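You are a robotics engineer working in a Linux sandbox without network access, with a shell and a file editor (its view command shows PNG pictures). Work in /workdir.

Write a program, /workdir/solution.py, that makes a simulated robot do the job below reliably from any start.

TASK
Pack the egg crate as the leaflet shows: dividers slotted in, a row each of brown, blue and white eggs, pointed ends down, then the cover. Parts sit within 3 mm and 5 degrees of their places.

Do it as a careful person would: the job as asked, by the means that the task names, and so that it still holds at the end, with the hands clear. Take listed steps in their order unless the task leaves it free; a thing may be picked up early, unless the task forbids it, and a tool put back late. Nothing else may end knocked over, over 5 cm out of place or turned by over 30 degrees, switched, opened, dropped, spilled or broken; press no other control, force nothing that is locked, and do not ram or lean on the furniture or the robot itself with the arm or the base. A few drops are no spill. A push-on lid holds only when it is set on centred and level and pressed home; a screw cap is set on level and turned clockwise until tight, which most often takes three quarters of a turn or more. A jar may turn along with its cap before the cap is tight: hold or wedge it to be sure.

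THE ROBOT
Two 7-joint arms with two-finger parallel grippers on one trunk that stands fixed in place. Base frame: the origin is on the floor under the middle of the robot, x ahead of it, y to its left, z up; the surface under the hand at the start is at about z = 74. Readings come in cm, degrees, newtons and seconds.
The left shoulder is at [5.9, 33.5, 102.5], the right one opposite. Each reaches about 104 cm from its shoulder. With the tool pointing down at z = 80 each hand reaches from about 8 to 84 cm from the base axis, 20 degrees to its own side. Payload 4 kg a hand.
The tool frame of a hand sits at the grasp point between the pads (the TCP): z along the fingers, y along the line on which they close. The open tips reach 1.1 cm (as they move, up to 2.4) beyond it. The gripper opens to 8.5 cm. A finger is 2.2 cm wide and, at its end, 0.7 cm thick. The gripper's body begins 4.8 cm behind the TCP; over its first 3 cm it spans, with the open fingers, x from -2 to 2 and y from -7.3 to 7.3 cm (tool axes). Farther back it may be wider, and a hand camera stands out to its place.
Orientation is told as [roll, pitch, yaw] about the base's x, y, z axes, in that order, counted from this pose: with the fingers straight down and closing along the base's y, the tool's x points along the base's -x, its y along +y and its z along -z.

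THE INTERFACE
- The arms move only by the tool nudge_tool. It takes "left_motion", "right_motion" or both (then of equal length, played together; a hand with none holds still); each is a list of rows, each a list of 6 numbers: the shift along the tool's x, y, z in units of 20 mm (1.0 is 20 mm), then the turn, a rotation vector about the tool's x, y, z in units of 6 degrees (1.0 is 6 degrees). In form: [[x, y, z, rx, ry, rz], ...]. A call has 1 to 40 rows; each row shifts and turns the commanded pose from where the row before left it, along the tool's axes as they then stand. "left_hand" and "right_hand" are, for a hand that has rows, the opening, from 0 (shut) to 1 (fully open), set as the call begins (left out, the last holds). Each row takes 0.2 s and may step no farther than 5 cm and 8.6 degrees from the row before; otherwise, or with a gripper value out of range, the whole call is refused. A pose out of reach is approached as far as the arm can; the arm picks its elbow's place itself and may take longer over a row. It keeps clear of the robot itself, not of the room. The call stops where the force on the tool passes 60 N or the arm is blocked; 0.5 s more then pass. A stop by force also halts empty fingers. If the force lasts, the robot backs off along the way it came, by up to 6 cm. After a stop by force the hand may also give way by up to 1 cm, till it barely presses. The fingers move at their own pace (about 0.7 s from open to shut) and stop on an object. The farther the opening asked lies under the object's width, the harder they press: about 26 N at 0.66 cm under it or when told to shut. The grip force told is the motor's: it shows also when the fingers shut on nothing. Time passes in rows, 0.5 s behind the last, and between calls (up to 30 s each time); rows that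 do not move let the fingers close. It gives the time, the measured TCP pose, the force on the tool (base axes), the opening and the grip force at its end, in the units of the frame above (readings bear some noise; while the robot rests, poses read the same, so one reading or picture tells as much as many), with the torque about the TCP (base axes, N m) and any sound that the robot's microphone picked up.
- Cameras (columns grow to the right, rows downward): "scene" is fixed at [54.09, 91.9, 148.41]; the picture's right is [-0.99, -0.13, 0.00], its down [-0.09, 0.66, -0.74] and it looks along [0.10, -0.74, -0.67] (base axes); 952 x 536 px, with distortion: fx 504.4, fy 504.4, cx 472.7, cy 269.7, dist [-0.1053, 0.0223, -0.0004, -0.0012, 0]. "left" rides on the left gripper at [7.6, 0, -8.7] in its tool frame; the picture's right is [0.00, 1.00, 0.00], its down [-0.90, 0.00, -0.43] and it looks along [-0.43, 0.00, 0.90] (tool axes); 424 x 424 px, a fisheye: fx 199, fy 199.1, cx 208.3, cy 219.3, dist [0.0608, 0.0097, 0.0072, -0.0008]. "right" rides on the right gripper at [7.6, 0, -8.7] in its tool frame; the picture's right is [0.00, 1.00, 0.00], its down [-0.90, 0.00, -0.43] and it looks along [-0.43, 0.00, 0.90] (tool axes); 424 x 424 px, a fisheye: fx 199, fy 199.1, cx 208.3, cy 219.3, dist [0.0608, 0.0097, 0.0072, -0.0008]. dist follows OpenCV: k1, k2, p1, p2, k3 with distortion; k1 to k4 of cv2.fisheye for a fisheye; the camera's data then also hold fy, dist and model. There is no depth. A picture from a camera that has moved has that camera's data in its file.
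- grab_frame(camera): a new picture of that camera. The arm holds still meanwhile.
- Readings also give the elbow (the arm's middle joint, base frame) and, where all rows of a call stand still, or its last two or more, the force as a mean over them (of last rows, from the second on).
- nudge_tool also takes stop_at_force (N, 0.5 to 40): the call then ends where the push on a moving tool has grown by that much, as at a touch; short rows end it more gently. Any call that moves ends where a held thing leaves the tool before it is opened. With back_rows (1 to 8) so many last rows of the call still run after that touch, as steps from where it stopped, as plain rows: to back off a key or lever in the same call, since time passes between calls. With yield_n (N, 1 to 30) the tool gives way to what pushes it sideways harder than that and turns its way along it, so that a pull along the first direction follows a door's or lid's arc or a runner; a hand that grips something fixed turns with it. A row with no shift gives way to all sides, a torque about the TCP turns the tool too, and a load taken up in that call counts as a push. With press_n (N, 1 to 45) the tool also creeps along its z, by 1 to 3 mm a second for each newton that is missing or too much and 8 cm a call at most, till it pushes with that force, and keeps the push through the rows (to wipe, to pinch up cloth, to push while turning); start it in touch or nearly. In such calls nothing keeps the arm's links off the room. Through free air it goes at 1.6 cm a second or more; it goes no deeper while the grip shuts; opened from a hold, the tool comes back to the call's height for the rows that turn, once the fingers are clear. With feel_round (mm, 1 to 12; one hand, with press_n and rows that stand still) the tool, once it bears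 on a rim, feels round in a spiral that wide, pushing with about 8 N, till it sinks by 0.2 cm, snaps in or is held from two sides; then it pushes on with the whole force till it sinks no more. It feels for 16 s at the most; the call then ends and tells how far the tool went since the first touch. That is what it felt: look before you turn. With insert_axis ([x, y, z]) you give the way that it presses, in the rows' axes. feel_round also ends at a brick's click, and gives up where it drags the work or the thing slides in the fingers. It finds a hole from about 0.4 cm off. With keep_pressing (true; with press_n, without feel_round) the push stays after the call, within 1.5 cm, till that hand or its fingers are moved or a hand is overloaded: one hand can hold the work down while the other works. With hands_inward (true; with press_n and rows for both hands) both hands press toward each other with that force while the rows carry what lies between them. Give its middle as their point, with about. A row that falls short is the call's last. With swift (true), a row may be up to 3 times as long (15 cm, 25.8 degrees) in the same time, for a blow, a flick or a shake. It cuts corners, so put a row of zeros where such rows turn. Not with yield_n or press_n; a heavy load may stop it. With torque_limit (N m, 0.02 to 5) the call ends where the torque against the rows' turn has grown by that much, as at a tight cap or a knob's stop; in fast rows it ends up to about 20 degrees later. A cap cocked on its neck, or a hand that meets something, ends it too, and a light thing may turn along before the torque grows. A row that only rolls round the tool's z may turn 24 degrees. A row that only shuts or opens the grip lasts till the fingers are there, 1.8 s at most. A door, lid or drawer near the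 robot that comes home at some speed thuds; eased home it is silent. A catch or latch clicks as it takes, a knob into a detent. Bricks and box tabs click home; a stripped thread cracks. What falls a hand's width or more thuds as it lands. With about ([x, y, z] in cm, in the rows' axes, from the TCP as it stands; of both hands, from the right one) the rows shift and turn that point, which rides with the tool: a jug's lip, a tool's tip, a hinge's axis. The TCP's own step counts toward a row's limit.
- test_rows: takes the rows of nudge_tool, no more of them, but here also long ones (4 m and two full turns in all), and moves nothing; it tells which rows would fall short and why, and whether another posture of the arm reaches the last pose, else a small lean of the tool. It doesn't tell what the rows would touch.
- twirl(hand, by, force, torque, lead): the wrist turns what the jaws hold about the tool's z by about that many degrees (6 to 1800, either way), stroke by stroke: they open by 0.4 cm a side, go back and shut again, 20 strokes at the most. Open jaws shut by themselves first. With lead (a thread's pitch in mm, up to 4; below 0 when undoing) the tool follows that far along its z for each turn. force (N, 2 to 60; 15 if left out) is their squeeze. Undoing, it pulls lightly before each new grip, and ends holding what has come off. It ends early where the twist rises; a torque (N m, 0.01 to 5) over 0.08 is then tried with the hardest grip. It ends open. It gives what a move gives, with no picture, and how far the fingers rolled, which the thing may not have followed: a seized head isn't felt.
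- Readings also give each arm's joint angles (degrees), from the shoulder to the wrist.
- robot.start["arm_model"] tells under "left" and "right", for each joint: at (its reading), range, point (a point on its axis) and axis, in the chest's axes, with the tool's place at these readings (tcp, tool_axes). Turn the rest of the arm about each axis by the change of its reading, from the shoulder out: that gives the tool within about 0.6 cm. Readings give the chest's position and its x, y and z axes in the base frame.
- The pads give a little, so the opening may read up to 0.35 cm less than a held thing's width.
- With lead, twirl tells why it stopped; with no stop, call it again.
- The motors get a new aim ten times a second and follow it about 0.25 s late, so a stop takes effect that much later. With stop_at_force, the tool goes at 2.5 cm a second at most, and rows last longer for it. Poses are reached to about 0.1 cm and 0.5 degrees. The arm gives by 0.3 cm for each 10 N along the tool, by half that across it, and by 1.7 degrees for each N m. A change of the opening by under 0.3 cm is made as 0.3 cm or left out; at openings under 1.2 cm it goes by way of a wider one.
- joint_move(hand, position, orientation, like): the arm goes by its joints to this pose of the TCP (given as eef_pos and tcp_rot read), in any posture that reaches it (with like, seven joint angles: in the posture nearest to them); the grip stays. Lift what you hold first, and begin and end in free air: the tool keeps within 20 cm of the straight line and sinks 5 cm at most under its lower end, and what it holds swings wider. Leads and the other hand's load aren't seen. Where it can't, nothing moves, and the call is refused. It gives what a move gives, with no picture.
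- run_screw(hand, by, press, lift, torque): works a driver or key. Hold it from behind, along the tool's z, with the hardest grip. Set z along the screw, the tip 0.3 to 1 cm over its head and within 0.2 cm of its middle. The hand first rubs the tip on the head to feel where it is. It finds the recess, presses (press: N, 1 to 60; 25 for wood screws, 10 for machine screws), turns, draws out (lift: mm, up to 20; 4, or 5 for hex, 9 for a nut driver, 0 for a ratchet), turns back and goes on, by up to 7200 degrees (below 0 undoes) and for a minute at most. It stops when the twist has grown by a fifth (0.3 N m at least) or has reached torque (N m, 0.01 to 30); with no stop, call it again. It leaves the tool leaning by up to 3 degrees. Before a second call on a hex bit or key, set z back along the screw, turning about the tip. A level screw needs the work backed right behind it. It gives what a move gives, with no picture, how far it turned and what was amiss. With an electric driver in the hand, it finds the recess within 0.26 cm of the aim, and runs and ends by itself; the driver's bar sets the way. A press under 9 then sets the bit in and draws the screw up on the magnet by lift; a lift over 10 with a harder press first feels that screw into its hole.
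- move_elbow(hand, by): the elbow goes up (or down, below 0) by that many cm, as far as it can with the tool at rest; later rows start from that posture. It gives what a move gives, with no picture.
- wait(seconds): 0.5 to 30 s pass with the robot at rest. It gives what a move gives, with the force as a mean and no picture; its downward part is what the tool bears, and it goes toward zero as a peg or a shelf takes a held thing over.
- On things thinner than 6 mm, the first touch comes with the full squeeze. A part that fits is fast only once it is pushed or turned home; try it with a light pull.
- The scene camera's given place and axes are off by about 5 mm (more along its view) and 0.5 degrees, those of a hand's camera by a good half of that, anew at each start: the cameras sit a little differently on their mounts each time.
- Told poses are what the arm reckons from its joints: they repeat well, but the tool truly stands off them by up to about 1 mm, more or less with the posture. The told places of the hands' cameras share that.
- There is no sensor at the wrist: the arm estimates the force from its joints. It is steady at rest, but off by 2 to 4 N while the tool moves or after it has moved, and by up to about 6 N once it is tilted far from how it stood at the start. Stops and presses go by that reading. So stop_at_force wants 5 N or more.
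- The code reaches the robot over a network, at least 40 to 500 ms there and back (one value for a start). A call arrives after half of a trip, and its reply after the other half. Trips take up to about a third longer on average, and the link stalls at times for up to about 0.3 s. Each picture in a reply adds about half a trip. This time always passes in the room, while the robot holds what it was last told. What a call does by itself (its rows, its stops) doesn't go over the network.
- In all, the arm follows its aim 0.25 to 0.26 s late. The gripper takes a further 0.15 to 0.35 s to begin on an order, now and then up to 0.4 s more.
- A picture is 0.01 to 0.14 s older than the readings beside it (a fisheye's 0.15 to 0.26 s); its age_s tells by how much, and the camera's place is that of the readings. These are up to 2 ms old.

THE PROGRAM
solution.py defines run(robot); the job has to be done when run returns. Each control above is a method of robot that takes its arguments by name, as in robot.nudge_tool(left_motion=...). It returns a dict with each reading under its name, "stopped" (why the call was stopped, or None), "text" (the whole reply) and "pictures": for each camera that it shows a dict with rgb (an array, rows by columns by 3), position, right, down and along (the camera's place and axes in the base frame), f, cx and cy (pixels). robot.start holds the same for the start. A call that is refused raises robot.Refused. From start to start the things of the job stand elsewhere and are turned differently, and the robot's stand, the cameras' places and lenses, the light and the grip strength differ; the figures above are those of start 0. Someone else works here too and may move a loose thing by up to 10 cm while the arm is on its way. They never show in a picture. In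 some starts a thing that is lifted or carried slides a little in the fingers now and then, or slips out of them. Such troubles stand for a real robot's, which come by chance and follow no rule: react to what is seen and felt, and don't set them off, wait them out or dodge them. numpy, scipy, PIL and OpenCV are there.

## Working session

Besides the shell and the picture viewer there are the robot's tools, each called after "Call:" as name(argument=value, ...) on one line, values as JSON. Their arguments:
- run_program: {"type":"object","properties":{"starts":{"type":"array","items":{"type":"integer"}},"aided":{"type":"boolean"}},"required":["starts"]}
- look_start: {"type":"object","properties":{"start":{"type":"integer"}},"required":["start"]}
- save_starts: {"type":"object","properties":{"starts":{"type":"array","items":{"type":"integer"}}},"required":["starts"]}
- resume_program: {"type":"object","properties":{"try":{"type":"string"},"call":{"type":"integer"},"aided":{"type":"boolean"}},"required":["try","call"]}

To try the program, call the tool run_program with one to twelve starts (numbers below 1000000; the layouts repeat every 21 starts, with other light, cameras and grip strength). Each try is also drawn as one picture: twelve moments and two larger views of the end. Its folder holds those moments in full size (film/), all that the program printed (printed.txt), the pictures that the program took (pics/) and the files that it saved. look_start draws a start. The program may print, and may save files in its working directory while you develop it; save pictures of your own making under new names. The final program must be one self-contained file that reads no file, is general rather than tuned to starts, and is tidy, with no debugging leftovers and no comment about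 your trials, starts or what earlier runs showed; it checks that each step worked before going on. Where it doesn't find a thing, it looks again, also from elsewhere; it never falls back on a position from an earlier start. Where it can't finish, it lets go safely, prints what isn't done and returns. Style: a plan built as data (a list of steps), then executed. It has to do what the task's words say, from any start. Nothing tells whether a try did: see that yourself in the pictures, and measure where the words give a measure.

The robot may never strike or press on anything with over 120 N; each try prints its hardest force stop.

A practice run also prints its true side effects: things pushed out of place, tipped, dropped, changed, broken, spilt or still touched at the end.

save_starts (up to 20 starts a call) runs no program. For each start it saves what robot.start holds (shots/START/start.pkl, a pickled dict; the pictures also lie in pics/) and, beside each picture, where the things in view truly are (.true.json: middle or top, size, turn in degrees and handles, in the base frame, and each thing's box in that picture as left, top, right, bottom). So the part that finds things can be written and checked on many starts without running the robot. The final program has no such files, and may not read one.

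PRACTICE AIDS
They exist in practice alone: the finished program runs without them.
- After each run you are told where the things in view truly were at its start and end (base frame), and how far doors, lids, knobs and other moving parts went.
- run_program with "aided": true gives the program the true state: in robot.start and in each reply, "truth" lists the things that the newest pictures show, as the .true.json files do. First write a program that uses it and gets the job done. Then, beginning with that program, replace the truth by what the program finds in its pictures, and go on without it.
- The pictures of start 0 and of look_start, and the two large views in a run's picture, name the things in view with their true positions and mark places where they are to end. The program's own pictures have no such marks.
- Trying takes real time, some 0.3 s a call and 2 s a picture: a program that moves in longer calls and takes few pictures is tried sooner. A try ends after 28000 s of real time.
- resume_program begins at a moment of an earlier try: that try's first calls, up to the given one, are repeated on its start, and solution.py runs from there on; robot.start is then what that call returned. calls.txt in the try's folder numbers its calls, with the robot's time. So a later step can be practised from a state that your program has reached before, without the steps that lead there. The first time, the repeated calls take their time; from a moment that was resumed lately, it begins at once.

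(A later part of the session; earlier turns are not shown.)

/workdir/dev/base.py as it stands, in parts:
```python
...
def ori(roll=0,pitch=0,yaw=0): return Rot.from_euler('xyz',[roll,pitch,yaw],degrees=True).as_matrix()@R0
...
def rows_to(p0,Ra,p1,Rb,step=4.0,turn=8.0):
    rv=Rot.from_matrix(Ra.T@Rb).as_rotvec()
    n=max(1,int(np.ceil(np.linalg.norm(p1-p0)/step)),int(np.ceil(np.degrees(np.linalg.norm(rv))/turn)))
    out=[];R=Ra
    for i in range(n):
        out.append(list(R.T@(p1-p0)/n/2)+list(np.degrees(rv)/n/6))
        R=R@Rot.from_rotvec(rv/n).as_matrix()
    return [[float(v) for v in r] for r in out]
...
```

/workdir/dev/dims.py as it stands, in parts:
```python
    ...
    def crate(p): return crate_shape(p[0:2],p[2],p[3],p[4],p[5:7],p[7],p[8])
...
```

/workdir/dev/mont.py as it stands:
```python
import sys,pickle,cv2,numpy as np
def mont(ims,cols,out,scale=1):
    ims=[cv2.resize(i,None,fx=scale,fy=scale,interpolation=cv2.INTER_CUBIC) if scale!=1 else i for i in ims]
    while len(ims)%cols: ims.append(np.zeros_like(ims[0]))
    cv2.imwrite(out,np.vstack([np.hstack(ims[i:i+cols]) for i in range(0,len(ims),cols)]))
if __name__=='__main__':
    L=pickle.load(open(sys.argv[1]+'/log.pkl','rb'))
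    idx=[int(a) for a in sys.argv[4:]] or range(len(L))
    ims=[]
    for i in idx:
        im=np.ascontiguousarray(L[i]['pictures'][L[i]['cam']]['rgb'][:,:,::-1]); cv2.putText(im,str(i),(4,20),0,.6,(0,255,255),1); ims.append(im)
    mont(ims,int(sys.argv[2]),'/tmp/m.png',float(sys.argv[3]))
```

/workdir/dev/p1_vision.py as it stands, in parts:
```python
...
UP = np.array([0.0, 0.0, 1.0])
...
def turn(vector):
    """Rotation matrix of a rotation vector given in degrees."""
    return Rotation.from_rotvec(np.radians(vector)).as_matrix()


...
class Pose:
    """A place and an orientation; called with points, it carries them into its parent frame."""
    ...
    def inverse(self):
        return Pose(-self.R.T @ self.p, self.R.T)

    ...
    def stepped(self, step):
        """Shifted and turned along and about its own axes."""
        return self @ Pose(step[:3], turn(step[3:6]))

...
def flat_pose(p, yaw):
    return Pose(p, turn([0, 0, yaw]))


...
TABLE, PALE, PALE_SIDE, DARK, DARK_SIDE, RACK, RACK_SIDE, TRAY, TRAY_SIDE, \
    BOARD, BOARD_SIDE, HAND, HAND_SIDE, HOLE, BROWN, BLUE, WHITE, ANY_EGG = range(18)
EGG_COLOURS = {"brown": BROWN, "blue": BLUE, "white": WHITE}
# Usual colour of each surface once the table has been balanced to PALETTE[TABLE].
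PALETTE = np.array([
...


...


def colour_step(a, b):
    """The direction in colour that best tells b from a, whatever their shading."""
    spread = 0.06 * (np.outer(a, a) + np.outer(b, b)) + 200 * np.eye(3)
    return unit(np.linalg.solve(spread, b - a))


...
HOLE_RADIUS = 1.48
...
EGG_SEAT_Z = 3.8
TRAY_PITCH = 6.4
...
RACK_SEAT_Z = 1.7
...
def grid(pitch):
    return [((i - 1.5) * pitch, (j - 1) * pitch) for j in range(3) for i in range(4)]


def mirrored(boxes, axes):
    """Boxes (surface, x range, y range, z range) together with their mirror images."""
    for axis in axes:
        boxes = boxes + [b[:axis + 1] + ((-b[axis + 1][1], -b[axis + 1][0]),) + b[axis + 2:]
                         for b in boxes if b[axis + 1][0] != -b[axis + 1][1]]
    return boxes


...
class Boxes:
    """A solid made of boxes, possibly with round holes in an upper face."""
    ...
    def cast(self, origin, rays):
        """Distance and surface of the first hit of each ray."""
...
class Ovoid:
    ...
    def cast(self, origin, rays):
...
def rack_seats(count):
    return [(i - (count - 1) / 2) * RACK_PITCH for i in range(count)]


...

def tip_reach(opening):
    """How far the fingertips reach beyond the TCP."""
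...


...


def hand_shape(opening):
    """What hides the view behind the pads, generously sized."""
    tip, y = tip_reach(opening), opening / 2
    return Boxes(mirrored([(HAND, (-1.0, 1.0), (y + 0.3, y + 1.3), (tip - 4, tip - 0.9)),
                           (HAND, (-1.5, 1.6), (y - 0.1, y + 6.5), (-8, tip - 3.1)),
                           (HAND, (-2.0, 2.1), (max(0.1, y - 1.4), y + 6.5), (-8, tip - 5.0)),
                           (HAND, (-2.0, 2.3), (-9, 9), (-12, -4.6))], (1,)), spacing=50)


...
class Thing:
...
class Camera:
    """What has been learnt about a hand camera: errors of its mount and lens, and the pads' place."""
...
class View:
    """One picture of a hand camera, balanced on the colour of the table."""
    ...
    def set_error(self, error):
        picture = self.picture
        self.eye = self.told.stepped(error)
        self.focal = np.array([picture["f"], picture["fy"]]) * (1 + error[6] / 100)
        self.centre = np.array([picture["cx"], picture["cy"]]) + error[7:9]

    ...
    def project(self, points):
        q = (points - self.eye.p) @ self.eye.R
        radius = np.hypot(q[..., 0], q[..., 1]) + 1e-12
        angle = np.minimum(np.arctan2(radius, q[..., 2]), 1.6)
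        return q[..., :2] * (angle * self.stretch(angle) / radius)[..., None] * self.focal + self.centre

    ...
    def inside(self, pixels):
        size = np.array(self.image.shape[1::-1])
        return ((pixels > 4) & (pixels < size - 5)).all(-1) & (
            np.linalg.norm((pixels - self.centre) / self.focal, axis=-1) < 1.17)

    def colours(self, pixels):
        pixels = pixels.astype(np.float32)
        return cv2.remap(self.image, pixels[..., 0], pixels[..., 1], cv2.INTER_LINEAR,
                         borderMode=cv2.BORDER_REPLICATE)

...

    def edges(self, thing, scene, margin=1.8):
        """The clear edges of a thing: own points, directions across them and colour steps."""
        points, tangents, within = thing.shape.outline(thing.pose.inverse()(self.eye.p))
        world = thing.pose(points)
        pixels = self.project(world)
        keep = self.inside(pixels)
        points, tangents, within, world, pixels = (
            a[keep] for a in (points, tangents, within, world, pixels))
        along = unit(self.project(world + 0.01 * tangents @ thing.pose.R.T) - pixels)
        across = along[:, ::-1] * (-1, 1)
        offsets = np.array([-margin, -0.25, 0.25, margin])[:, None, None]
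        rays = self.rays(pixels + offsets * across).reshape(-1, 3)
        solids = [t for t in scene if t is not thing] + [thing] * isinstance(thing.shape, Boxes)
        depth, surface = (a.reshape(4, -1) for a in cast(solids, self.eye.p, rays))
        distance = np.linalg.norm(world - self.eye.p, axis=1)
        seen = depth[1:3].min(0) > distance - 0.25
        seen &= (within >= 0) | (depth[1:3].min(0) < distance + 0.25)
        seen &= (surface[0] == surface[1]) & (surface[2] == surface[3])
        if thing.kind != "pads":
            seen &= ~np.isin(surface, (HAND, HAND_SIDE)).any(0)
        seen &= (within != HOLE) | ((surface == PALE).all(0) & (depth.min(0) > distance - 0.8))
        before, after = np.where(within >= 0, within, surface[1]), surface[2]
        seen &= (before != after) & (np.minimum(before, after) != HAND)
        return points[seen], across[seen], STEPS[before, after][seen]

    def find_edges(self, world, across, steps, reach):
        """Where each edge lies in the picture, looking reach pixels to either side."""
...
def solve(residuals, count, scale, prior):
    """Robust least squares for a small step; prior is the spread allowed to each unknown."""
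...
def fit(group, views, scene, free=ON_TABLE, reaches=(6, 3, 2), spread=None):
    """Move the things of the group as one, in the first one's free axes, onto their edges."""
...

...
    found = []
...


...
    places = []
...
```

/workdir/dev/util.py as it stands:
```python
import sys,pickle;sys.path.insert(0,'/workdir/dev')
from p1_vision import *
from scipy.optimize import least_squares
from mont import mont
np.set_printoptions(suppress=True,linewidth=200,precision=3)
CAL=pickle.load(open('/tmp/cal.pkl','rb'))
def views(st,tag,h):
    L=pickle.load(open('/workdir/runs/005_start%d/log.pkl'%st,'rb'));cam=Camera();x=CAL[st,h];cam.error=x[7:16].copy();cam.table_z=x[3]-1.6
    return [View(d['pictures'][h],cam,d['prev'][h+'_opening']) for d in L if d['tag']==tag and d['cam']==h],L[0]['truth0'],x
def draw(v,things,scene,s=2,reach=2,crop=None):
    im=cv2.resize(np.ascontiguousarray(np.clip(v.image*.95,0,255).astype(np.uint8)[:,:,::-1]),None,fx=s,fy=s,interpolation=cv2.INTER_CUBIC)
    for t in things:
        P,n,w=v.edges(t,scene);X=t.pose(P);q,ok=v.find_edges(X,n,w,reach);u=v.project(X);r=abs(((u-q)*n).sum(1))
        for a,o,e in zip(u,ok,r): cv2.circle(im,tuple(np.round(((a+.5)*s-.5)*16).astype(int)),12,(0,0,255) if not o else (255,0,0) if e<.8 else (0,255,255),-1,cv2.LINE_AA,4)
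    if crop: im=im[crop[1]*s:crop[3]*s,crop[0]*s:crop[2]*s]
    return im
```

```bash
cd /workdir && python3 - <<'E'
import re
s=open('dev/p1_vision.py').read()
a=s.index('PALETTE = np.array([');b=s.index('def colour_step')
s=s[:a]+'''PALETTE = np.array([
    (102, 128, 106), (209, 185, 143), (107, 89, 61), (131, 95, 71), (67, 48, 35), (178, 149, 107),
    (84, 62, 35), (74, 58, 45), (50, 40, 30), (129, 104, 74), (75, 60, 38), (50, 50, 52),
    (40, 40, 42), (115, 92, 60), (160, 110, 73), (136, 169, 174), (209, 186, 176)], np.float32)


def tone(colour):
    """Hue and brightness of a colour, each in units of its usual spread on one surface."""
    r, g, b = np.moveaxis(np.log(np.maximum(colour, 0) + 6), -1, 0)
    return np.stack([(r - g) / 0.07, (b - g) / 0.08, g / 0.27], -1)


'''+s[b:]
a=s.index('def tip_reach');b=s.index('def hand_shape')
s=s[:a]+'''def tip_reach(opening):
    """How far the fingertips reach beyond the TCP."""
    return np.sqrt(5.715 ** 2 - (opening / 2 - 0.7) ** 2) - 3.37


def pad_shape(opening):
    tip, y = tip_reach(opening) - 0.09, opening / 2
    return Boxes(mirrored([(HAND, (-1.0, 1.0), (y, y + 0.7), (tip - 3.4, tip))], (1,)), spacing=0.15)


'''+s[b:]
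s=s.replace('''    def edges(self, thing''','''    def likeness(self, points, surface):
        """How much the picture looks like a surface at rows of points, from 0 to 1."""
        pixels = self.project(points)
        choices = list(EGG_COLOURS.values()) if surface == ANY_EGG else [surface]
        apart = ((tone(self.colours(pixels))[..., None, :] - tone(PALETTE[choices])) ** 2).sum(-1)
        return np.where(self.inside(pixels), 1 / (1 + (apart.min(-1) / 4) ** 2), 0.3)

    def edges(self, thing''')
s=s.replace("HOLE, BROWN, BLUE, WHITE = range(17)","HOLE, BROWN, BLUE, WHITE, ANY_EGG = range(18)")
s+='''

def probes(group, table_z):
    """Points on each surface of a group that shows from above, and on the table round it."""
    cell, centre = 0.25, group[0].pose.p
    span = np.arange(-group[0].shape.bound - 6, group[0].shape.bound + 6, cell)
    points = np.stack(np.meshgrid(span, span, [20.0]), -1).reshape(-1, 3) + centre
    depth, surface = cast(group, points, np.tile(-UP, (len(points), 1)))
    points[:, 2] = np.maximum(points[:, 2] - depth, table_z)
    if group[0].kind == "crate":
        holes = group[0].pose(group[0].shape.holes)
        near = np.linalg.norm(points[:, None] - holes, axis=2).min(1) < HOLE_RADIUS
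        surface[near & (surface == PALE)] = HOLE
    found = []
    for kind in np.unique(surface):
        mask = (surface == kind).reshape(len(span), -1).astype(np.uint8)
        inset = cv2.distanceTransform(mask, cv2.DIST_L2, 3).ravel() * cell
        index = np.flatnonzero((inset >= min(0.7, inset.max() * 0.6)) & (inset < 2.0))
        index = np.random.default_rng(0).permutation(index)[:60]
        found.append((kind, points[index]))
    return found


def search(group, view, radius, turns, any_egg=False, count=3):
    """The likeliest places of a group on the table, as scores and motions from where it is now."""
    cell, centre = 0.5, group[0].pose.p
    marks = probes(group, view.camera.table_z)
    inner = int(radius / cell)
    rim = int(max(np.linalg.norm((p - centre)[:, :2], axis=1).max() for _, p in marks) / cell) + 2
    span = np.arange(-inner - rim, inner + rim + 1) * cell
    plane = np.stack(np.meshgrid(span, span, [0.0], indexing="ij"), -1)[:, :, 0] + centre * (1, 1, 0)
    scores = np.zeros((len(turns), 2 * inner + 1, 2 * inner + 1))
    for surface, points in marks:
        surface = ANY_EGG if any_egg and surface in EGG_COLOURS.values() else surface
        heights = np.round(points[:, 2] * 2) / 2
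        maps = {z: view.likeness(plane + z * UP, surface) for z in set(heights)}
        for score, angle in zip(scores, turns):
            cells = np.round((points - centre) @ turn(angle * UP).T / cell).astype(int) + rim
            for (i, j, _), z in zip(cells, heights):
                score += maps[z][i:i + len(score), j:j + len(score)] / (len(points) * len(marks))
    places = []
    for _ in range(count):
        k, i, j = np.unravel_index(scores.argmax(), scores.shape)
        shift = np.array([i - inner, j - inner, 0]) * cell
        places.append((scores[k, i, j], flat_pose(centre + shift, turns[k]) @ Pose(-centre)))
        scores[max(k - 2, 0):k + 3, max(i - 3, 0):i + 4, max(j - 3, 0):j + 4] = 0
    return places


def calibrate(camera, views, crate):
    """Learn the camera's errors and the table's height from several views of the empty crate."""
    prior = np.array([1, 1, 1, 2, 2, 2, 2, 5, 5, 3, 3, 1, 3.0])
    for reach in (8, 6, 4, 3, 2, 2):
        matches = []
        for view in views:
            points, across, steps = view.edges(crate, view.hand)
            found, clear = view.find_edges(crate.pose(points), across, steps, reach)
            matches.append((view, points[clear], across[clear], found[clear]))

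        def moved(step):
            for view in views:
                view.set_error(camera.error + step[:9])
            return crate.pose.stepped(np.insert(step[9:], 3, (0, 0)))

        def residuals(step):
            pose = moved(step)
            return np.concatenate([((view.project(pose(points)) - found) * across).sum(1)
                                   for view, points, across, found in matches])

        step = solve(residuals, 13, reach / 5, prior)[0]
        crate.pose = moved(step)
        camera.error = camera.error + step[:9]
    camera.table_z = crate.pose.p[2]
'''
open('dev/p1_vision.py','w').write(s)
E
cat > dev/t2.py <<'E'
import sys,time;sys.path.insert(0,'dev')
from util import *
def grp(kind,p):
    r=Thing(kind,flat_pose([*p,74],-90))
    if kind=='tray': return [r]+[Thing('white',r.pose@Pose([a,b,EGG_SEAT_Z])) for a,b in grid(TRAY_PITCH)]
    if 'rack' in kind: return [r]+[Thing(kind.split()[0],r.pose@Pose([0,y,RACK_SEAT_Z])) for y in rack_seats(2 if 'long' in kind else 3)]
    return [r]
for st in (0,3,11,14,16,23):
    L=pickle.load(open('/workdir/runs/005_start%d/log.pkl'%st,'rb'))
    for d,kinds in zip(L,[[('crate',(70,15)),('cover',(70,45)),('long rack',(52,32))],[('tray',(70,-18)),('short rack',(52,-4)),('crate',(70,15))]]):
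        h=d['cam'];v=View(d['pictures'][h],Camera(),8.5)
        for k,p in kinds:
            t=time.time();G=grp(k,p);pl=search(G,v,22,np.arange(-88,90,4),True,count=8)
            P=[g.pose for g in G];out=[]
            for sc,m in pl[:1]+pl[-1:]:
                for g,q in zip(G,P): g.pose=m@q
                p0=G[0].pose
                f=fit(G[:1] if k=='tray' else G,[v],G,reaches=(5,3,2))
                out.append('%.2f %s %.0f -> %s %.1f sh %.2f/%d'%(sc,p0.p[:2].round(1),p0.yaw,G[0].pose.p[:2].round(1),G[0].pose.yaw,f.share,f.expected))
            print(st,h,k,' | '.join(out),'%.1fs'%(time.time()-t))
E
python3 dev/t2.py
cat > dev/t3.py <<'E'
import sys,time;sys.path.insert(0,'dev')
from util import *
for st in (0,3,11,14,16,23):
    L=pickle.load(open('/workdir/runs/005_start%d/log.pkl'%st,'rb'));cr=L[0]['truth0'][0]
    for h in('left','right'):
        cam=Camera();t=time.time()
        D=[d for d in L if d['tag']=='crate' and d['cam']==h]
        if h=='left':D=[D[i] for i in(0,1,3,5,6,7)]
        V=[View(d['pictures'][h],cam,d['prev'][h+'_opening']) for d in D]
        c=Thing('crate',flat_pose([*cr['centre'][:2],74],cr['yaw']))
        if st==16:
            for v in V:
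                c1=Thing('crate',c.pose);m=search([c1],v,10,np.arange(-20,21,4))[0][1];c1.pose=m@c1.pose;f=fit([c1],[v],[]);print('   ',c1.pose.p,c1.pose.yaw,f.share)
            continue
        calibrate(cam,V,c)
        o=[]
        for v in V:
            c1=Thing('crate',c.pose);f=fit([c1],[v],[],free=(0,1,2,5),reaches=(2,2));o.append([*(c1.pose.p-c.pose.p),c1.pose.yaw-c.pose.yaw,f.share])
        print(st,h,cam.error.round(2),CAL[st,h][7:].round(2),c.pose.p.round(2),np.abs(o).max(0).round(3),np.min(o,0)[4].round(2),'%.1fs'%(time.time()-t))
        for d in [D[0],D[-1]]+[d for d in L if d['tag']=='grip' and d['cam']==h]:
            v=View(d['pictures'][h],cam,d['prev'][h+'_opening']);p=v.hand[0];f=fit([p],[v],[],free=(0,1,2),reaches=(8,4,2,2));print('      pads',d['prev'][h+'_opening'],(v.tool.inverse()@p.pose).p.round(3),round(f.share,2),f.expected,f.doubt.round(3))
E
python3 dev/t3.py
```

```text
0 left crate 0.78 [70.5 15.5] -102 -> [70.4 15.5] -101.5 sh 0.69/671 | 0.61 [71.5 14. ] -118 -> [71.3 14. ] -114.2 sh 0.14/674 0.2s
0 left cover 0.71 [71. 46.] -94 -> [71.1 46.2] -93.2 sh 0.65/718 | 0.50 [51.  31.5] -74 -> [50.9 31.7] -72.2 sh 0.07/525 0.2s
0 left long rack 0.84 [50.5 29.5] -66 -> [50.2 29.6] -67.1 sh 0.68/271 | 0.61 [51.5 30. ] -54 -> [51.4 30.4] -57.0 sh 0.12/345 0.2s
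0 right tray 0.71 [ 70.5 -20. ] -94 -> [ 71.6 -20. ] -98.0 sh 0.95/105 | 0.62 [ 76.  -20.5] -94 -> [ 75.7 -20.3] -93.4 sh 0.23/109 0.1s
0 right short rack 0.92 [ 53. -10.] -90 -> [ 52.8 -10. ] -91.0 sh 0.55/342 | 0.66 [53. -6.] -90 -> [52.9 -5.4] -91.8 sh 0.26/367 0.2s
0 right crate 0.81 [71.  14.5] -102 -> [70.5 14.7] -101.5 sh 0.80/574 | 0.63 [70.  9.] -94 -> [69.4  9.2] -101.6 sh 0.45/589 0.2s
3 left crate 0.76 [73. 14.] -82 -> [73.2 13.6] -81.9 sh 0.69/662 | 0.61 [75.5 10.5] -178 -> [76.3 11.1] -171.9 sh 0.50/742 0.2s
3 left cover 0.69 [70.5 47.5] -78 -> [70.7 47.4] -77.5 sh 0.56/714 | 0.54 [51.  31.5] -98 -> [50.9 31.4] -96.7 sh 0.03/574 0.2s
3 left long rack 0.82 [51.5 30. ] -106 -> [51.4 30.1] -107.0 sh 0.55/341 | 0.63 [52. 30.] -94 -> [52.  30.1] -92.8 sh 0.11/345 0.2s
3 right tray 0.69 [ 70. -18.] -86 -> [ 70.8 -18.2] -87.6 sh 0.95/106 | 0.59 [ 68.5 -18.5] -98 -> [ 68.9 -18.7] -98.4 sh 0.15/104 0.1s
3 right short rack 0.87 [51. -4.] -78 -> [51.  -4.1] -79.1 sh 0.58/373 | 0.62 [51.  -3.5] -106 -> [50.9 -3.9] -102.5 sh 0.13/309 0.2s
3 right crate 0.75 [72.5 13.5] -82 -> [72.9 13.8] -82.2 sh 0.95/729 | 0.63 [71. 10.] -170 -> [70.5 10.7] -172.1 sh 0.52/746 0.2s
11 left crate 0.77 [73.  12.5] -86 -> [73.  12.6] -86.6 sh 0.74/662 | 0.58 [70.5  9.5] -2 -> [70.2  9.8] 3.4 sh 0.40/662 0.2s
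11 left cover 0.61 [72.  44.5] -102 -> [72.5 44.8] -104.6 sh 0.72/707 | 0.47 [51.5 32. ] -90 -> [51.6 32.4] -88.3 sh 0.05/538 0.2s
11 left long rack 0.81 [50. 35.] -94 -> [50.1 35.2] -92.7 sh 0.60/283 | 0.61 [50. 31.] -94 -> [49.9 30.9] -93.6 sh 0.33/264 0.2s
11 right tray 0.69 [ 71. -19.] -94 -> [ 71.9 -18.7] -95.5 sh 0.89/109 | 0.60 [ 72. -22.] -6 -> [ 72.  -21.6] -2.5 sh 0.06/100 0.1s
11 right short rack 0.90 [52. -1.] -110 -> [52.1 -0.9] -108.7 sh 0.54/381 | 0.64 [55.  -1.5] -106 -> [55.2 -1.9] -108.4 sh 0.23/366 0.2s
11 right crate 0.80 [73.  12.5] -86 -> [73.4 12.8] -86.2 sh 0.90/735 | 0.60 [71. 15.] -174 -> [70.3 15.2] -176.3 sh 0.51/680 0.2s
14 left crate 0.75 [68.  15.5] -86 -> [68.2 15.7] -85.7 sh 0.95/537 | 0.62 [71. 13.] -174 -> [71.3 13.1] -175.6 sh 0.53/627 0.2s
14 left cover 0.70 [70.5 45.5] -98 -> [70.3 45.6] -97.9 sh 0.70/694 | 0.48 [67.5 48.5] -178 -> [67.6 48.8] 176.4 sh 0.13/706 0.2s
14 left long rack 0.79 [49.5 37.5] -70 -> [49.7 37.3] -70.4 sh 0.57/358 | 0.56 [51. 33.] -70 -> [51.  33.5] -69.6 sh 0.28/341 0.2s
14 right tray 0.63 [ 68.5 -16. ] -86 -> [ 68.7 -16. ] -88.4 sh 0.94/107 | 0.53 [ 76.  -15.5] -82 -> [ 76.2 -15.3] -84.6 sh 0.20/107 0.1s
14 right short rack 0.79 [ 50. -12.] -82 -> [ 50.1 -12. ] -79.8 sh 0.58/347 | 0.57 [ 50.  -11.5] -106 -> [ 49.8 -11.5] -105.3 sh 0.12/294 0.2s
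14 right crate 0.76 [68. 15.] -86 -> [68.5 15.5] -85.7 sh 0.94/722 | 0.59 [68.  10.5] -90 -> [68.9  9.9] -85.9 sh 0.57/737 0.2s
16 left crate 0.75 [70. 16.] -90 -> [69.7 16.3] -88.3 sh 0.95/625 | 0.63 [69.5 21.5] -90 -> [69.5 21.9] -88.4 sh 0.58/666 0.2s
16 left cover 0.72 [68.5 46. ] -90 -> [68.4 46.4] -86.3 sh 0.88/710 | 0.48 [69. 46.] -102 -> [68.9 45.9] -99.5 sh 0.15/663 0.2s
16 left long rack 0.84 [47.5 33.5] -90 -> [47.2 33.2] -90.0 sh 0.96/270 | 0.59 [48.5 33.5] -78 -> [48.5 33.3] -79.4 sh 0.14/331 0.2s
16 right tray 0.66 [ 72.5 -20. ] -14 -> [ 73.3 -20.6] -14.4 sh 0.65/107 | 0.60 [ 71.5 -16.5] -38 -> [ 69.7 -15.9] -34.6 sh 0.10/52 0.1s
16 right short rack 0.87 [49.5 -2. ] -94 -> [49.5 -2.1] -95.8 sh 0.81/305 | 0.63 [49.5 -6. ] -94 -> [49.2 -5.8] -96.1 sh 0.41/334 0.2s
16 right crate 0.77 [69.5 17. ] -90 -> [69.4 16.9] -88.0 sh 0.98/705 | 0.60 [72.  19.5] -2 -> [72.2 19.8] 1.9 sh 0.55/681 0.2s
23 left crate 0.77 [68.5 13.5] -90 -> [68.6 13.1] -89.8 sh 0.97/582 | 0.62 [70.5 10.5] -178 -> [71.4 10.3] -179.9 sh 0.54/694 0.2s
23 left cover 0.72 [73.5 49. ] -98 -> [73.1 49.4] -97.3 sh 0.79/761 | 0.51 [73.5 49. ] -110 -> [73.4 49.1] -107.5 sh 0.20/688 0.2s
23 left long rack 0.82 [50.5 32.5] -66 -> [50.4 32.4] -67.6 sh 0.58/326 | 0.59 [48.5 37. ] -70 -> [48.6 36.6] -68.3 sh 0.33/316 0.2s
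23 right tray 0.70 [ 71. -19.] -94 -> [ 71.  -19.1] -92.2 sh 0.94/107 | 0.61 [ 73. -16.] -178 -> [ 73.2 -15.9] 177.7 sh 0.38/106 0.1s
23 right short rack 0.90 [49.  -9.5] -94 -> [49.1 -9.4] -93.0 sh 0.62/294 | 0.65 [ 49.  -13.5] -94 -> [ 48.8 -13.2] -94.2 sh 0.32/289 0.2s
23 right crate 0.74 [68.5 13. ] -90 -> [68.8 13.2] -89.6 sh 0.89/686 | 0.62 [69.   8.5] -14 -> [69.1  8.6] -13.2 sh 0.11/665 0.2s
0 left [ 0.28 -0.17 -0.82 -0.29 -0.53  0.12  2.19 -2.5   0.91] [ 0.29 -0.14 -0.45  0.48 -0.34  0.06  0.32 -1.61 -1.48] [70.78 14.89 73.92] [0.019 0.018 0.101 0.036 0.935] 0.84 1.0s
      pads 8.51 [ 0.071  0.01  -0.06 ] 0.83 78 [0.025 0.01  0.034]
      pads 8.51 [ 0.039  0.008 -0.077] 0.79 76 [0.026 0.011 0.034]
      pads 5.31 [ 0.078  0.012 -0.092] 0.91 70 [0.031 0.01  0.05 ]
      pads 1.73 [-0.146 -0.022  0.3  ] 0.54 50 [0.151 0.021 0.246]
      pads 0.48 [-5.77  -0.039  9.41 ] 0.7 76 [0.42  0.022 0.686]
0 right [ 0.17 -0.12 -0.33  0.6  -0.29 -0.2   0.23 -0.56 -2.17] [ 0.16 -0.14 -0.24  0.61 -0.03 -0.14 -0.13  0.19 -2.37] [70.86 14.93 73.94] [0.007 0.017 0.021 0.036 0.882] 0.75 0.7s
      pads 8.51 [-0.054  0.05   0.026] 0.84 79 [0.023 0.01  0.032]
      pads 8.51 [-0.047  0.049  0.023] 0.84 79 [0.023 0.01  0.033]
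      pads 5.31 [-0.045  0.047  0.04 ] 0.79 70 [0.036 0.01  0.051]
      pads 1.73 [-0.078  0.043  0.022] 0.83 48 [0.082 0.014 0.137]
      pads 0.45 [0.036 0.021 0.694] 0.44 52 [0.167 0.016 0.298]
3 left [ 0.04 -0.36 -0.18 -0.65 -0.15 -0.05  2.28 -0.94 -0.05] [ 0.06 -0.34  0.19  0.03 -0.11 -0.08  0.52 -0.63 -2.05] [72.81 13.61 74.07] [0.026 0.014 0.134 0.024 0.936] 0.86 0.9s
      pads 8.52 [ 0.081 -0.018 -0.082] 0.74 82 [0.024 0.009 0.031]
      pads 8.52 [ 0.071 -0.01  -0.113] 0.89 79 [0.021 0.01  0.029]
      pads 5.32 [ 0.089 -0.013 -0.122] 0.74 72 [0.035 0.011 0.051]
      pads 1.72 [ 0.127 -0.037 -0.157] 0.71 49 [0.087 0.015 0.139]
      pads 0.48 [-0.177 -0.026  0.343] 1.0 37 [0.139 0.013 0.219]
3 right [ 0.12 -0.28 -0.47  0.03 -0.2  -0.15  1.01 -1.37 -1.98] [ 0.08 -0.29 -0.27  0.02 -0.11 -0.07  0.22 -1.49 -1.92] [72.86 13.55 73.97] [0.008 0.017 0.021 0.053 0.955] 0.84 0.7s
      pads 8.52 [-0.011  0.023  0.003] 0.8 79 [0.024 0.01  0.035]
      pads 8.52 [-0.033  0.02  -0.005] 0.77 78 [0.027 0.011 0.033]
      pads 5.32 [-0.006  0.02   0.021] 0.83 72 [0.034 0.01  0.049]
      pads 1.72 [-0.006  0.002  0.089] 0.75 48 [0.106 0.015 0.17 ]
      pads 0.44 [ 1.086 -0.017 -1.171] 0.36 44 [0.208 0.017 0.35 ]
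11 left [-0.3   0.22 -0.8  -1.27 -0.19  0.24  3.64 -2.07  4.41] [-0.3   0.23 -0.06  0.2  -0.47  0.06 -0.07 -2.86 -0.7 ] [73.01 12.72 73.96] [0.019 0.049 0.198 0.09  0.778] 0.72 0.9s
      pads 8.51 [ 0.156 -0.035 -0.174] 0.82 76 [0.025 0.01  0.034]
      pads 8.51 [ 0.128 -0.036 -0.211] 0.9 73 [0.022 0.011 0.033]
      pads 5.31 [ 0.16  -0.024 -0.183] 0.77 66 [0.035 0.011 0.053]
      pads 1.72 [ 0.028 -0.004 -0.021] 0.98 48 [0.078 0.014 0.139]
      pads 0.43 [ 0.04  -0.016 -0.019] 0.77 43 [0.143 0.017 0.25 ]
11 right [ 0.17  0.46 -0.39  0.08 -0.26  0.09  0.38 -1.58 -0.44] [ 0.12  0.41 -0.26  0.09  0.07  0.18 -0.29 -0.95 -0.92] [73.07 12.65 73.95] [0.016 0.025 0.028 0.068 0.805] 0.7 0.7s
      pads 8.51 [-0.118  0.011 -0.039] 0.84 74 [0.024 0.011 0.033]
      pads 8.51 [-0.09   0.01  -0.001] 0.64 77 [0.031 0.011 0.034]
      pads 5.31 [-0.074  0.012 -0.023] 0.69 62 [0.038 0.013 0.058]
      pads 1.72 [-0.227 -0.011  0.147] 0.69 42 [0.118 0.018 0.209]
      pads 0.43 [-0.27   0.015  0.391] 0.8 41 [0.248 0.015 0.441]
14 left [ 0.02 -0.17 -0.69 -0.58 -0.39  0.28  1.84 -1.14  1.02] [-0.01 -0.15 -0.35  0.11 -0.48  0.13  0.12 -1.64 -1.15] [68.35 15.61 74.05] [0.019 0.008 0.086 0.031 0.935] 0.81 0.8s
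      pads 8.52 [ 0.059 -0.008 -0.105] 0.78 76 [0.027 0.011 0.036]
      pads 8.52 [ 0.061 -0.006 -0.123] 0.92 76 [0.022 0.01  0.032]
      pads 5.32 [ 0.055 -0.003 -0.089] 0.69 70 [0.04  0.012 0.06 ]
      pads 1.72 [-1.33   0.284  2.159] 0.7 33 [0.114 0.021 0.191]
      pads 0.48 [-0.22   0.004  0.387] 0.89 37 [0.155 0.015 0.253]
14 right [ 0.02  0.02 -0.31  0.22 -0.28 -0.15  0.87 -1.05 -1.26] [-0.01 -0.01 -0.12  0.21  0.08 -0.03  0.04 -0.06 -1.46] [68.44 15.6  73.92] [0.015 0.028 0.016 0.043 0.935] 0.83 0.7s
      pads 8.52 [-0.06   0.014  0.022] 0.76 79 [0.022 0.01  0.033]
      pads 8.52 [-0.072  0.015  0.036] 0.76 79 [0.025 0.01  0.032]
      pads 5.32 [-0.037  0.01   0.057] 0.83 70 [0.033 0.011 0.051]
      pads 1.72 [-0.035 -0.02   0.042] 0.81 32 [0.106 0.019 0.181]
      pads 0.44 [-0.021  0.005  0.109] 0.78 37 [0.207 0.018 0.345]
    [69.444 16.48  74.   ] -88.3055342286516 0.7058823529411765
    [69.439 16.473 74.   ] -88.28737138242366 0.6007067137809188
    [69.539 16.428 74.   ] -88.24347393105212 0.6574225122349103
    [70.378 13.521 74.   ] -88.43564946723778 0.7476415094339622
    [70.48  13.513 74.   ] -88.33820578208318 0.6535947712418301
    [70.495 13.572 74.   ] -88.47517287740429 0.6276595744680851
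    [70.233 13.897 74.   ] -88.16197861056916 0.7767695099818511
    [70.24  13.891 74.   ] -88.13338604426677 0.7780269058295964
    [69.9   19.345 74.   ] -88.22547710190975 0.4689655172413793
    [70.397 13.925 74.   ] -88.21958447217163 0.705982905982906
    [70.236 13.864 74.   ] -88.18802429324526 0.7961783439490446
23 left [-0.06 -0.27 -0.17 -0.24  0.12 -0.06  0.84  0.44 -0.66] [-0.07 -0.23  0.03  0.36  0.12 -0.3  -0.09  0.45 -2.4 ] [68.64 13.17 74.04] [0.011 0.013 0.052 0.039 0.963] 0.85 0.9s
      pads 8.51 [0.04  0.046 0.027] 0.77 83 [0.024 0.01  0.032]
      pads 8.51 [0.024 0.046 0.006] 0.85 82 [0.02  0.009 0.029]
      pads 5.33 [0.007 0.052 0.07 ] 0.82 74 [0.034 0.01  0.051]
      pads 1.73 [-0.037  0.047  0.171] 1.0 48 [0.08  0.013 0.132]
      pads 0.49 [-0.2    0.054  0.429] 0.69 36 [0.239 0.026 0.38 ]
23 right [-0.25  0.25  0.12  0.59 -0.5   0.02  0.79 -1.42 -1.13] [-0.27  0.26  0.28  0.39 -0.26  0.1   0.04 -0.85 -0.32] [68.55 13.35 74.02] [0.004 0.018 0.015 0.061 0.95 ] 0.86 0.8s
      pads 8.51 [-0.005  0.025 -0.01 ] 0.72 80 [0.021 0.01  0.033]
      pads 8.51 [-0.01   0.02  -0.046] 0.86 80 [0.02  0.009 0.031]
      pads 5.33 [-0.025  0.014  0.021] 0.76 66 [0.036 0.011 0.051]
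      pads 1.73 [ 0.756 -0.065 -0.675] 0.48 56 [0.311 0.056 0.566]
      pads 0.43 [-0.205  0.004  0.386] 0.82 44 [0.185 0.014 0.319]
```

```bash
cd /workdir && cat dev/base.py > solution.py && cat >> solution.py <<'E'
def T(az,tilt):
    return Rot.from_euler('z',az,degrees=True).as_matrix()@Rot.from_euler('y',-tilt,degrees=True).as_matrix()@ori(0,0,180)
def run(robot):
    f=open('q.txt','w')
    P=np.array(robot.start['left_eef_pos']);R=ori(*robot.start['left_tcp_rot'])
    def go(p,Q,tag,still=2):
        nonlocal P,R
        rows=rows_to(P,R,np.array(p,float),Q,3.0)+[[0]*6]*still
        L=robot.nudge_tool(left_motion=rows);P=np.array(p,float);R=Q
        e=np.degrees(Rot.from_matrix(ori(*L['left_tcp_rot'])@R.T).as_rotvec())
        print(tag,np.round(np.array(L['left_eef_pos'])-P,2),e.round(2),L['left_eef_pos'],L['left_tcp_rot'],L['left_joint angles'],L['left_ft_force'],file=f)
    go([55,25,98],ori(0,0,90),'a')
    p=np.array([72,15,84.]);go(p,T(-88,20),'b');go(p,T(-88,20),'b')
    for d in list(np.arange(0,1.6,.15))+list(np.arange(1.5,-.1,-.15)): go(p,T(-88+d,20),'yaw%.2f'%d)
    for d in list(np.arange(0,.3,.03))+list(np.arange(.3,-.01,-.03)): go(p+[d,0,0],T(-88,20),'x%.2f'%d)
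    for d in np.arange(0,3,.3): go(p,T(-88,20+d),'tilt%.2f'%d)
    for d in np.arange(0,5,.5): go(p-[0,0,d],T(-88,20),'z%.2f'%d)
    f.close()
E
```

```text
(no output)
```

Call:
run_program(starts=[0], aided=true)

```text
start 0: the program ran to its end; ended at 88 s after 66 calls; force stops 0; side effects: none; picture: runs/006_start0/film.png
truly, at the start (base frame, cm): egg crate middle [70.8, 15.0, 75.7], turned -101.0 degrees; long divider middle [48.8, 28.7, 75.7], turned -67.0 degrees; long divider middle [51.9, 30.0, 75.7], turned -67.0 degrees; short divider middle [49.4, -10.1, 75.7], turned -91.0 degrees; short divider middle [52.8, -10.1, 75.7], turned -91.0 degrees; short divider middle [56.2, -10.2, 75.7], turned -91.0 degrees; white egg middle [70.5, -29.6, 77.4], turned -98.0 degrees; white egg middle [66.8, -9.7, 77.4], turned -98.0 degrees; white egg middle [77.7, -24.1, 77.4], turned -98.0 degrees; white egg middle [72.3, -16.9, 77.4], turned -98.0 degrees; blue egg middle [65.1, -22.4, 77.4], turned -98.0 degrees; blue egg middle [76.9, -30.4, 77.4], turned -98.0 degrees; blue egg middle [73.1, -10.5, 77.4], turned -98.0 degrees; blue egg middle [78.6, -17.7, 77.4], turned -98.0 degrees; brown egg middle [71.4, -23.2, 77.4], turned -98.0 degrees; brown egg middle [65.9, -16.0, 77.4], turned -98.0 degrees
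truly, at the end (base frame, cm): egg crate middle [70.8, 15.0, 75.7], turned -101.0 degrees; long divider middle [48.8, 28.7, 75.7], turned -67.0 degrees; long divider middle [51.9, 30.0, 75.7], turned -67.0 degrees; short divider middle [49.4, -10.1, 75.7], turned -91.0 degrees; short divider middle [52.8, -10.1, 75.7], turned -91.0 degrees; short divider middle [56.2, -10.2, 75.7], turned -91.0 degrees; white egg middle [70.5, -29.6, 77.4], turned -98.0 degrees; white egg middle [66.8, -9.7, 77.4], turned -98.0 degrees; white egg middle [77.7, -24.1, 77.4], turned -98.0 degrees; white egg middle [72.3, -16.9, 77.4], turned -98.0 degrees; blue egg middle [65.1, -22.4, 77.4], turned -98.0 degrees; blue egg middle [76.9, -30.4, 77.4], turned -98.0 degrees; blue egg middle [73.1, -10.5, 77.4], turned -98.0 degrees; blue egg middle [78.6, -17.7, 77.4], turned -98.0 degrees; brown egg middle [71.4, -23.2, 77.4], turned -98.0 degrees; brown egg middle [65.9, -16.0, 77.4], turned -98.0 degrees
```

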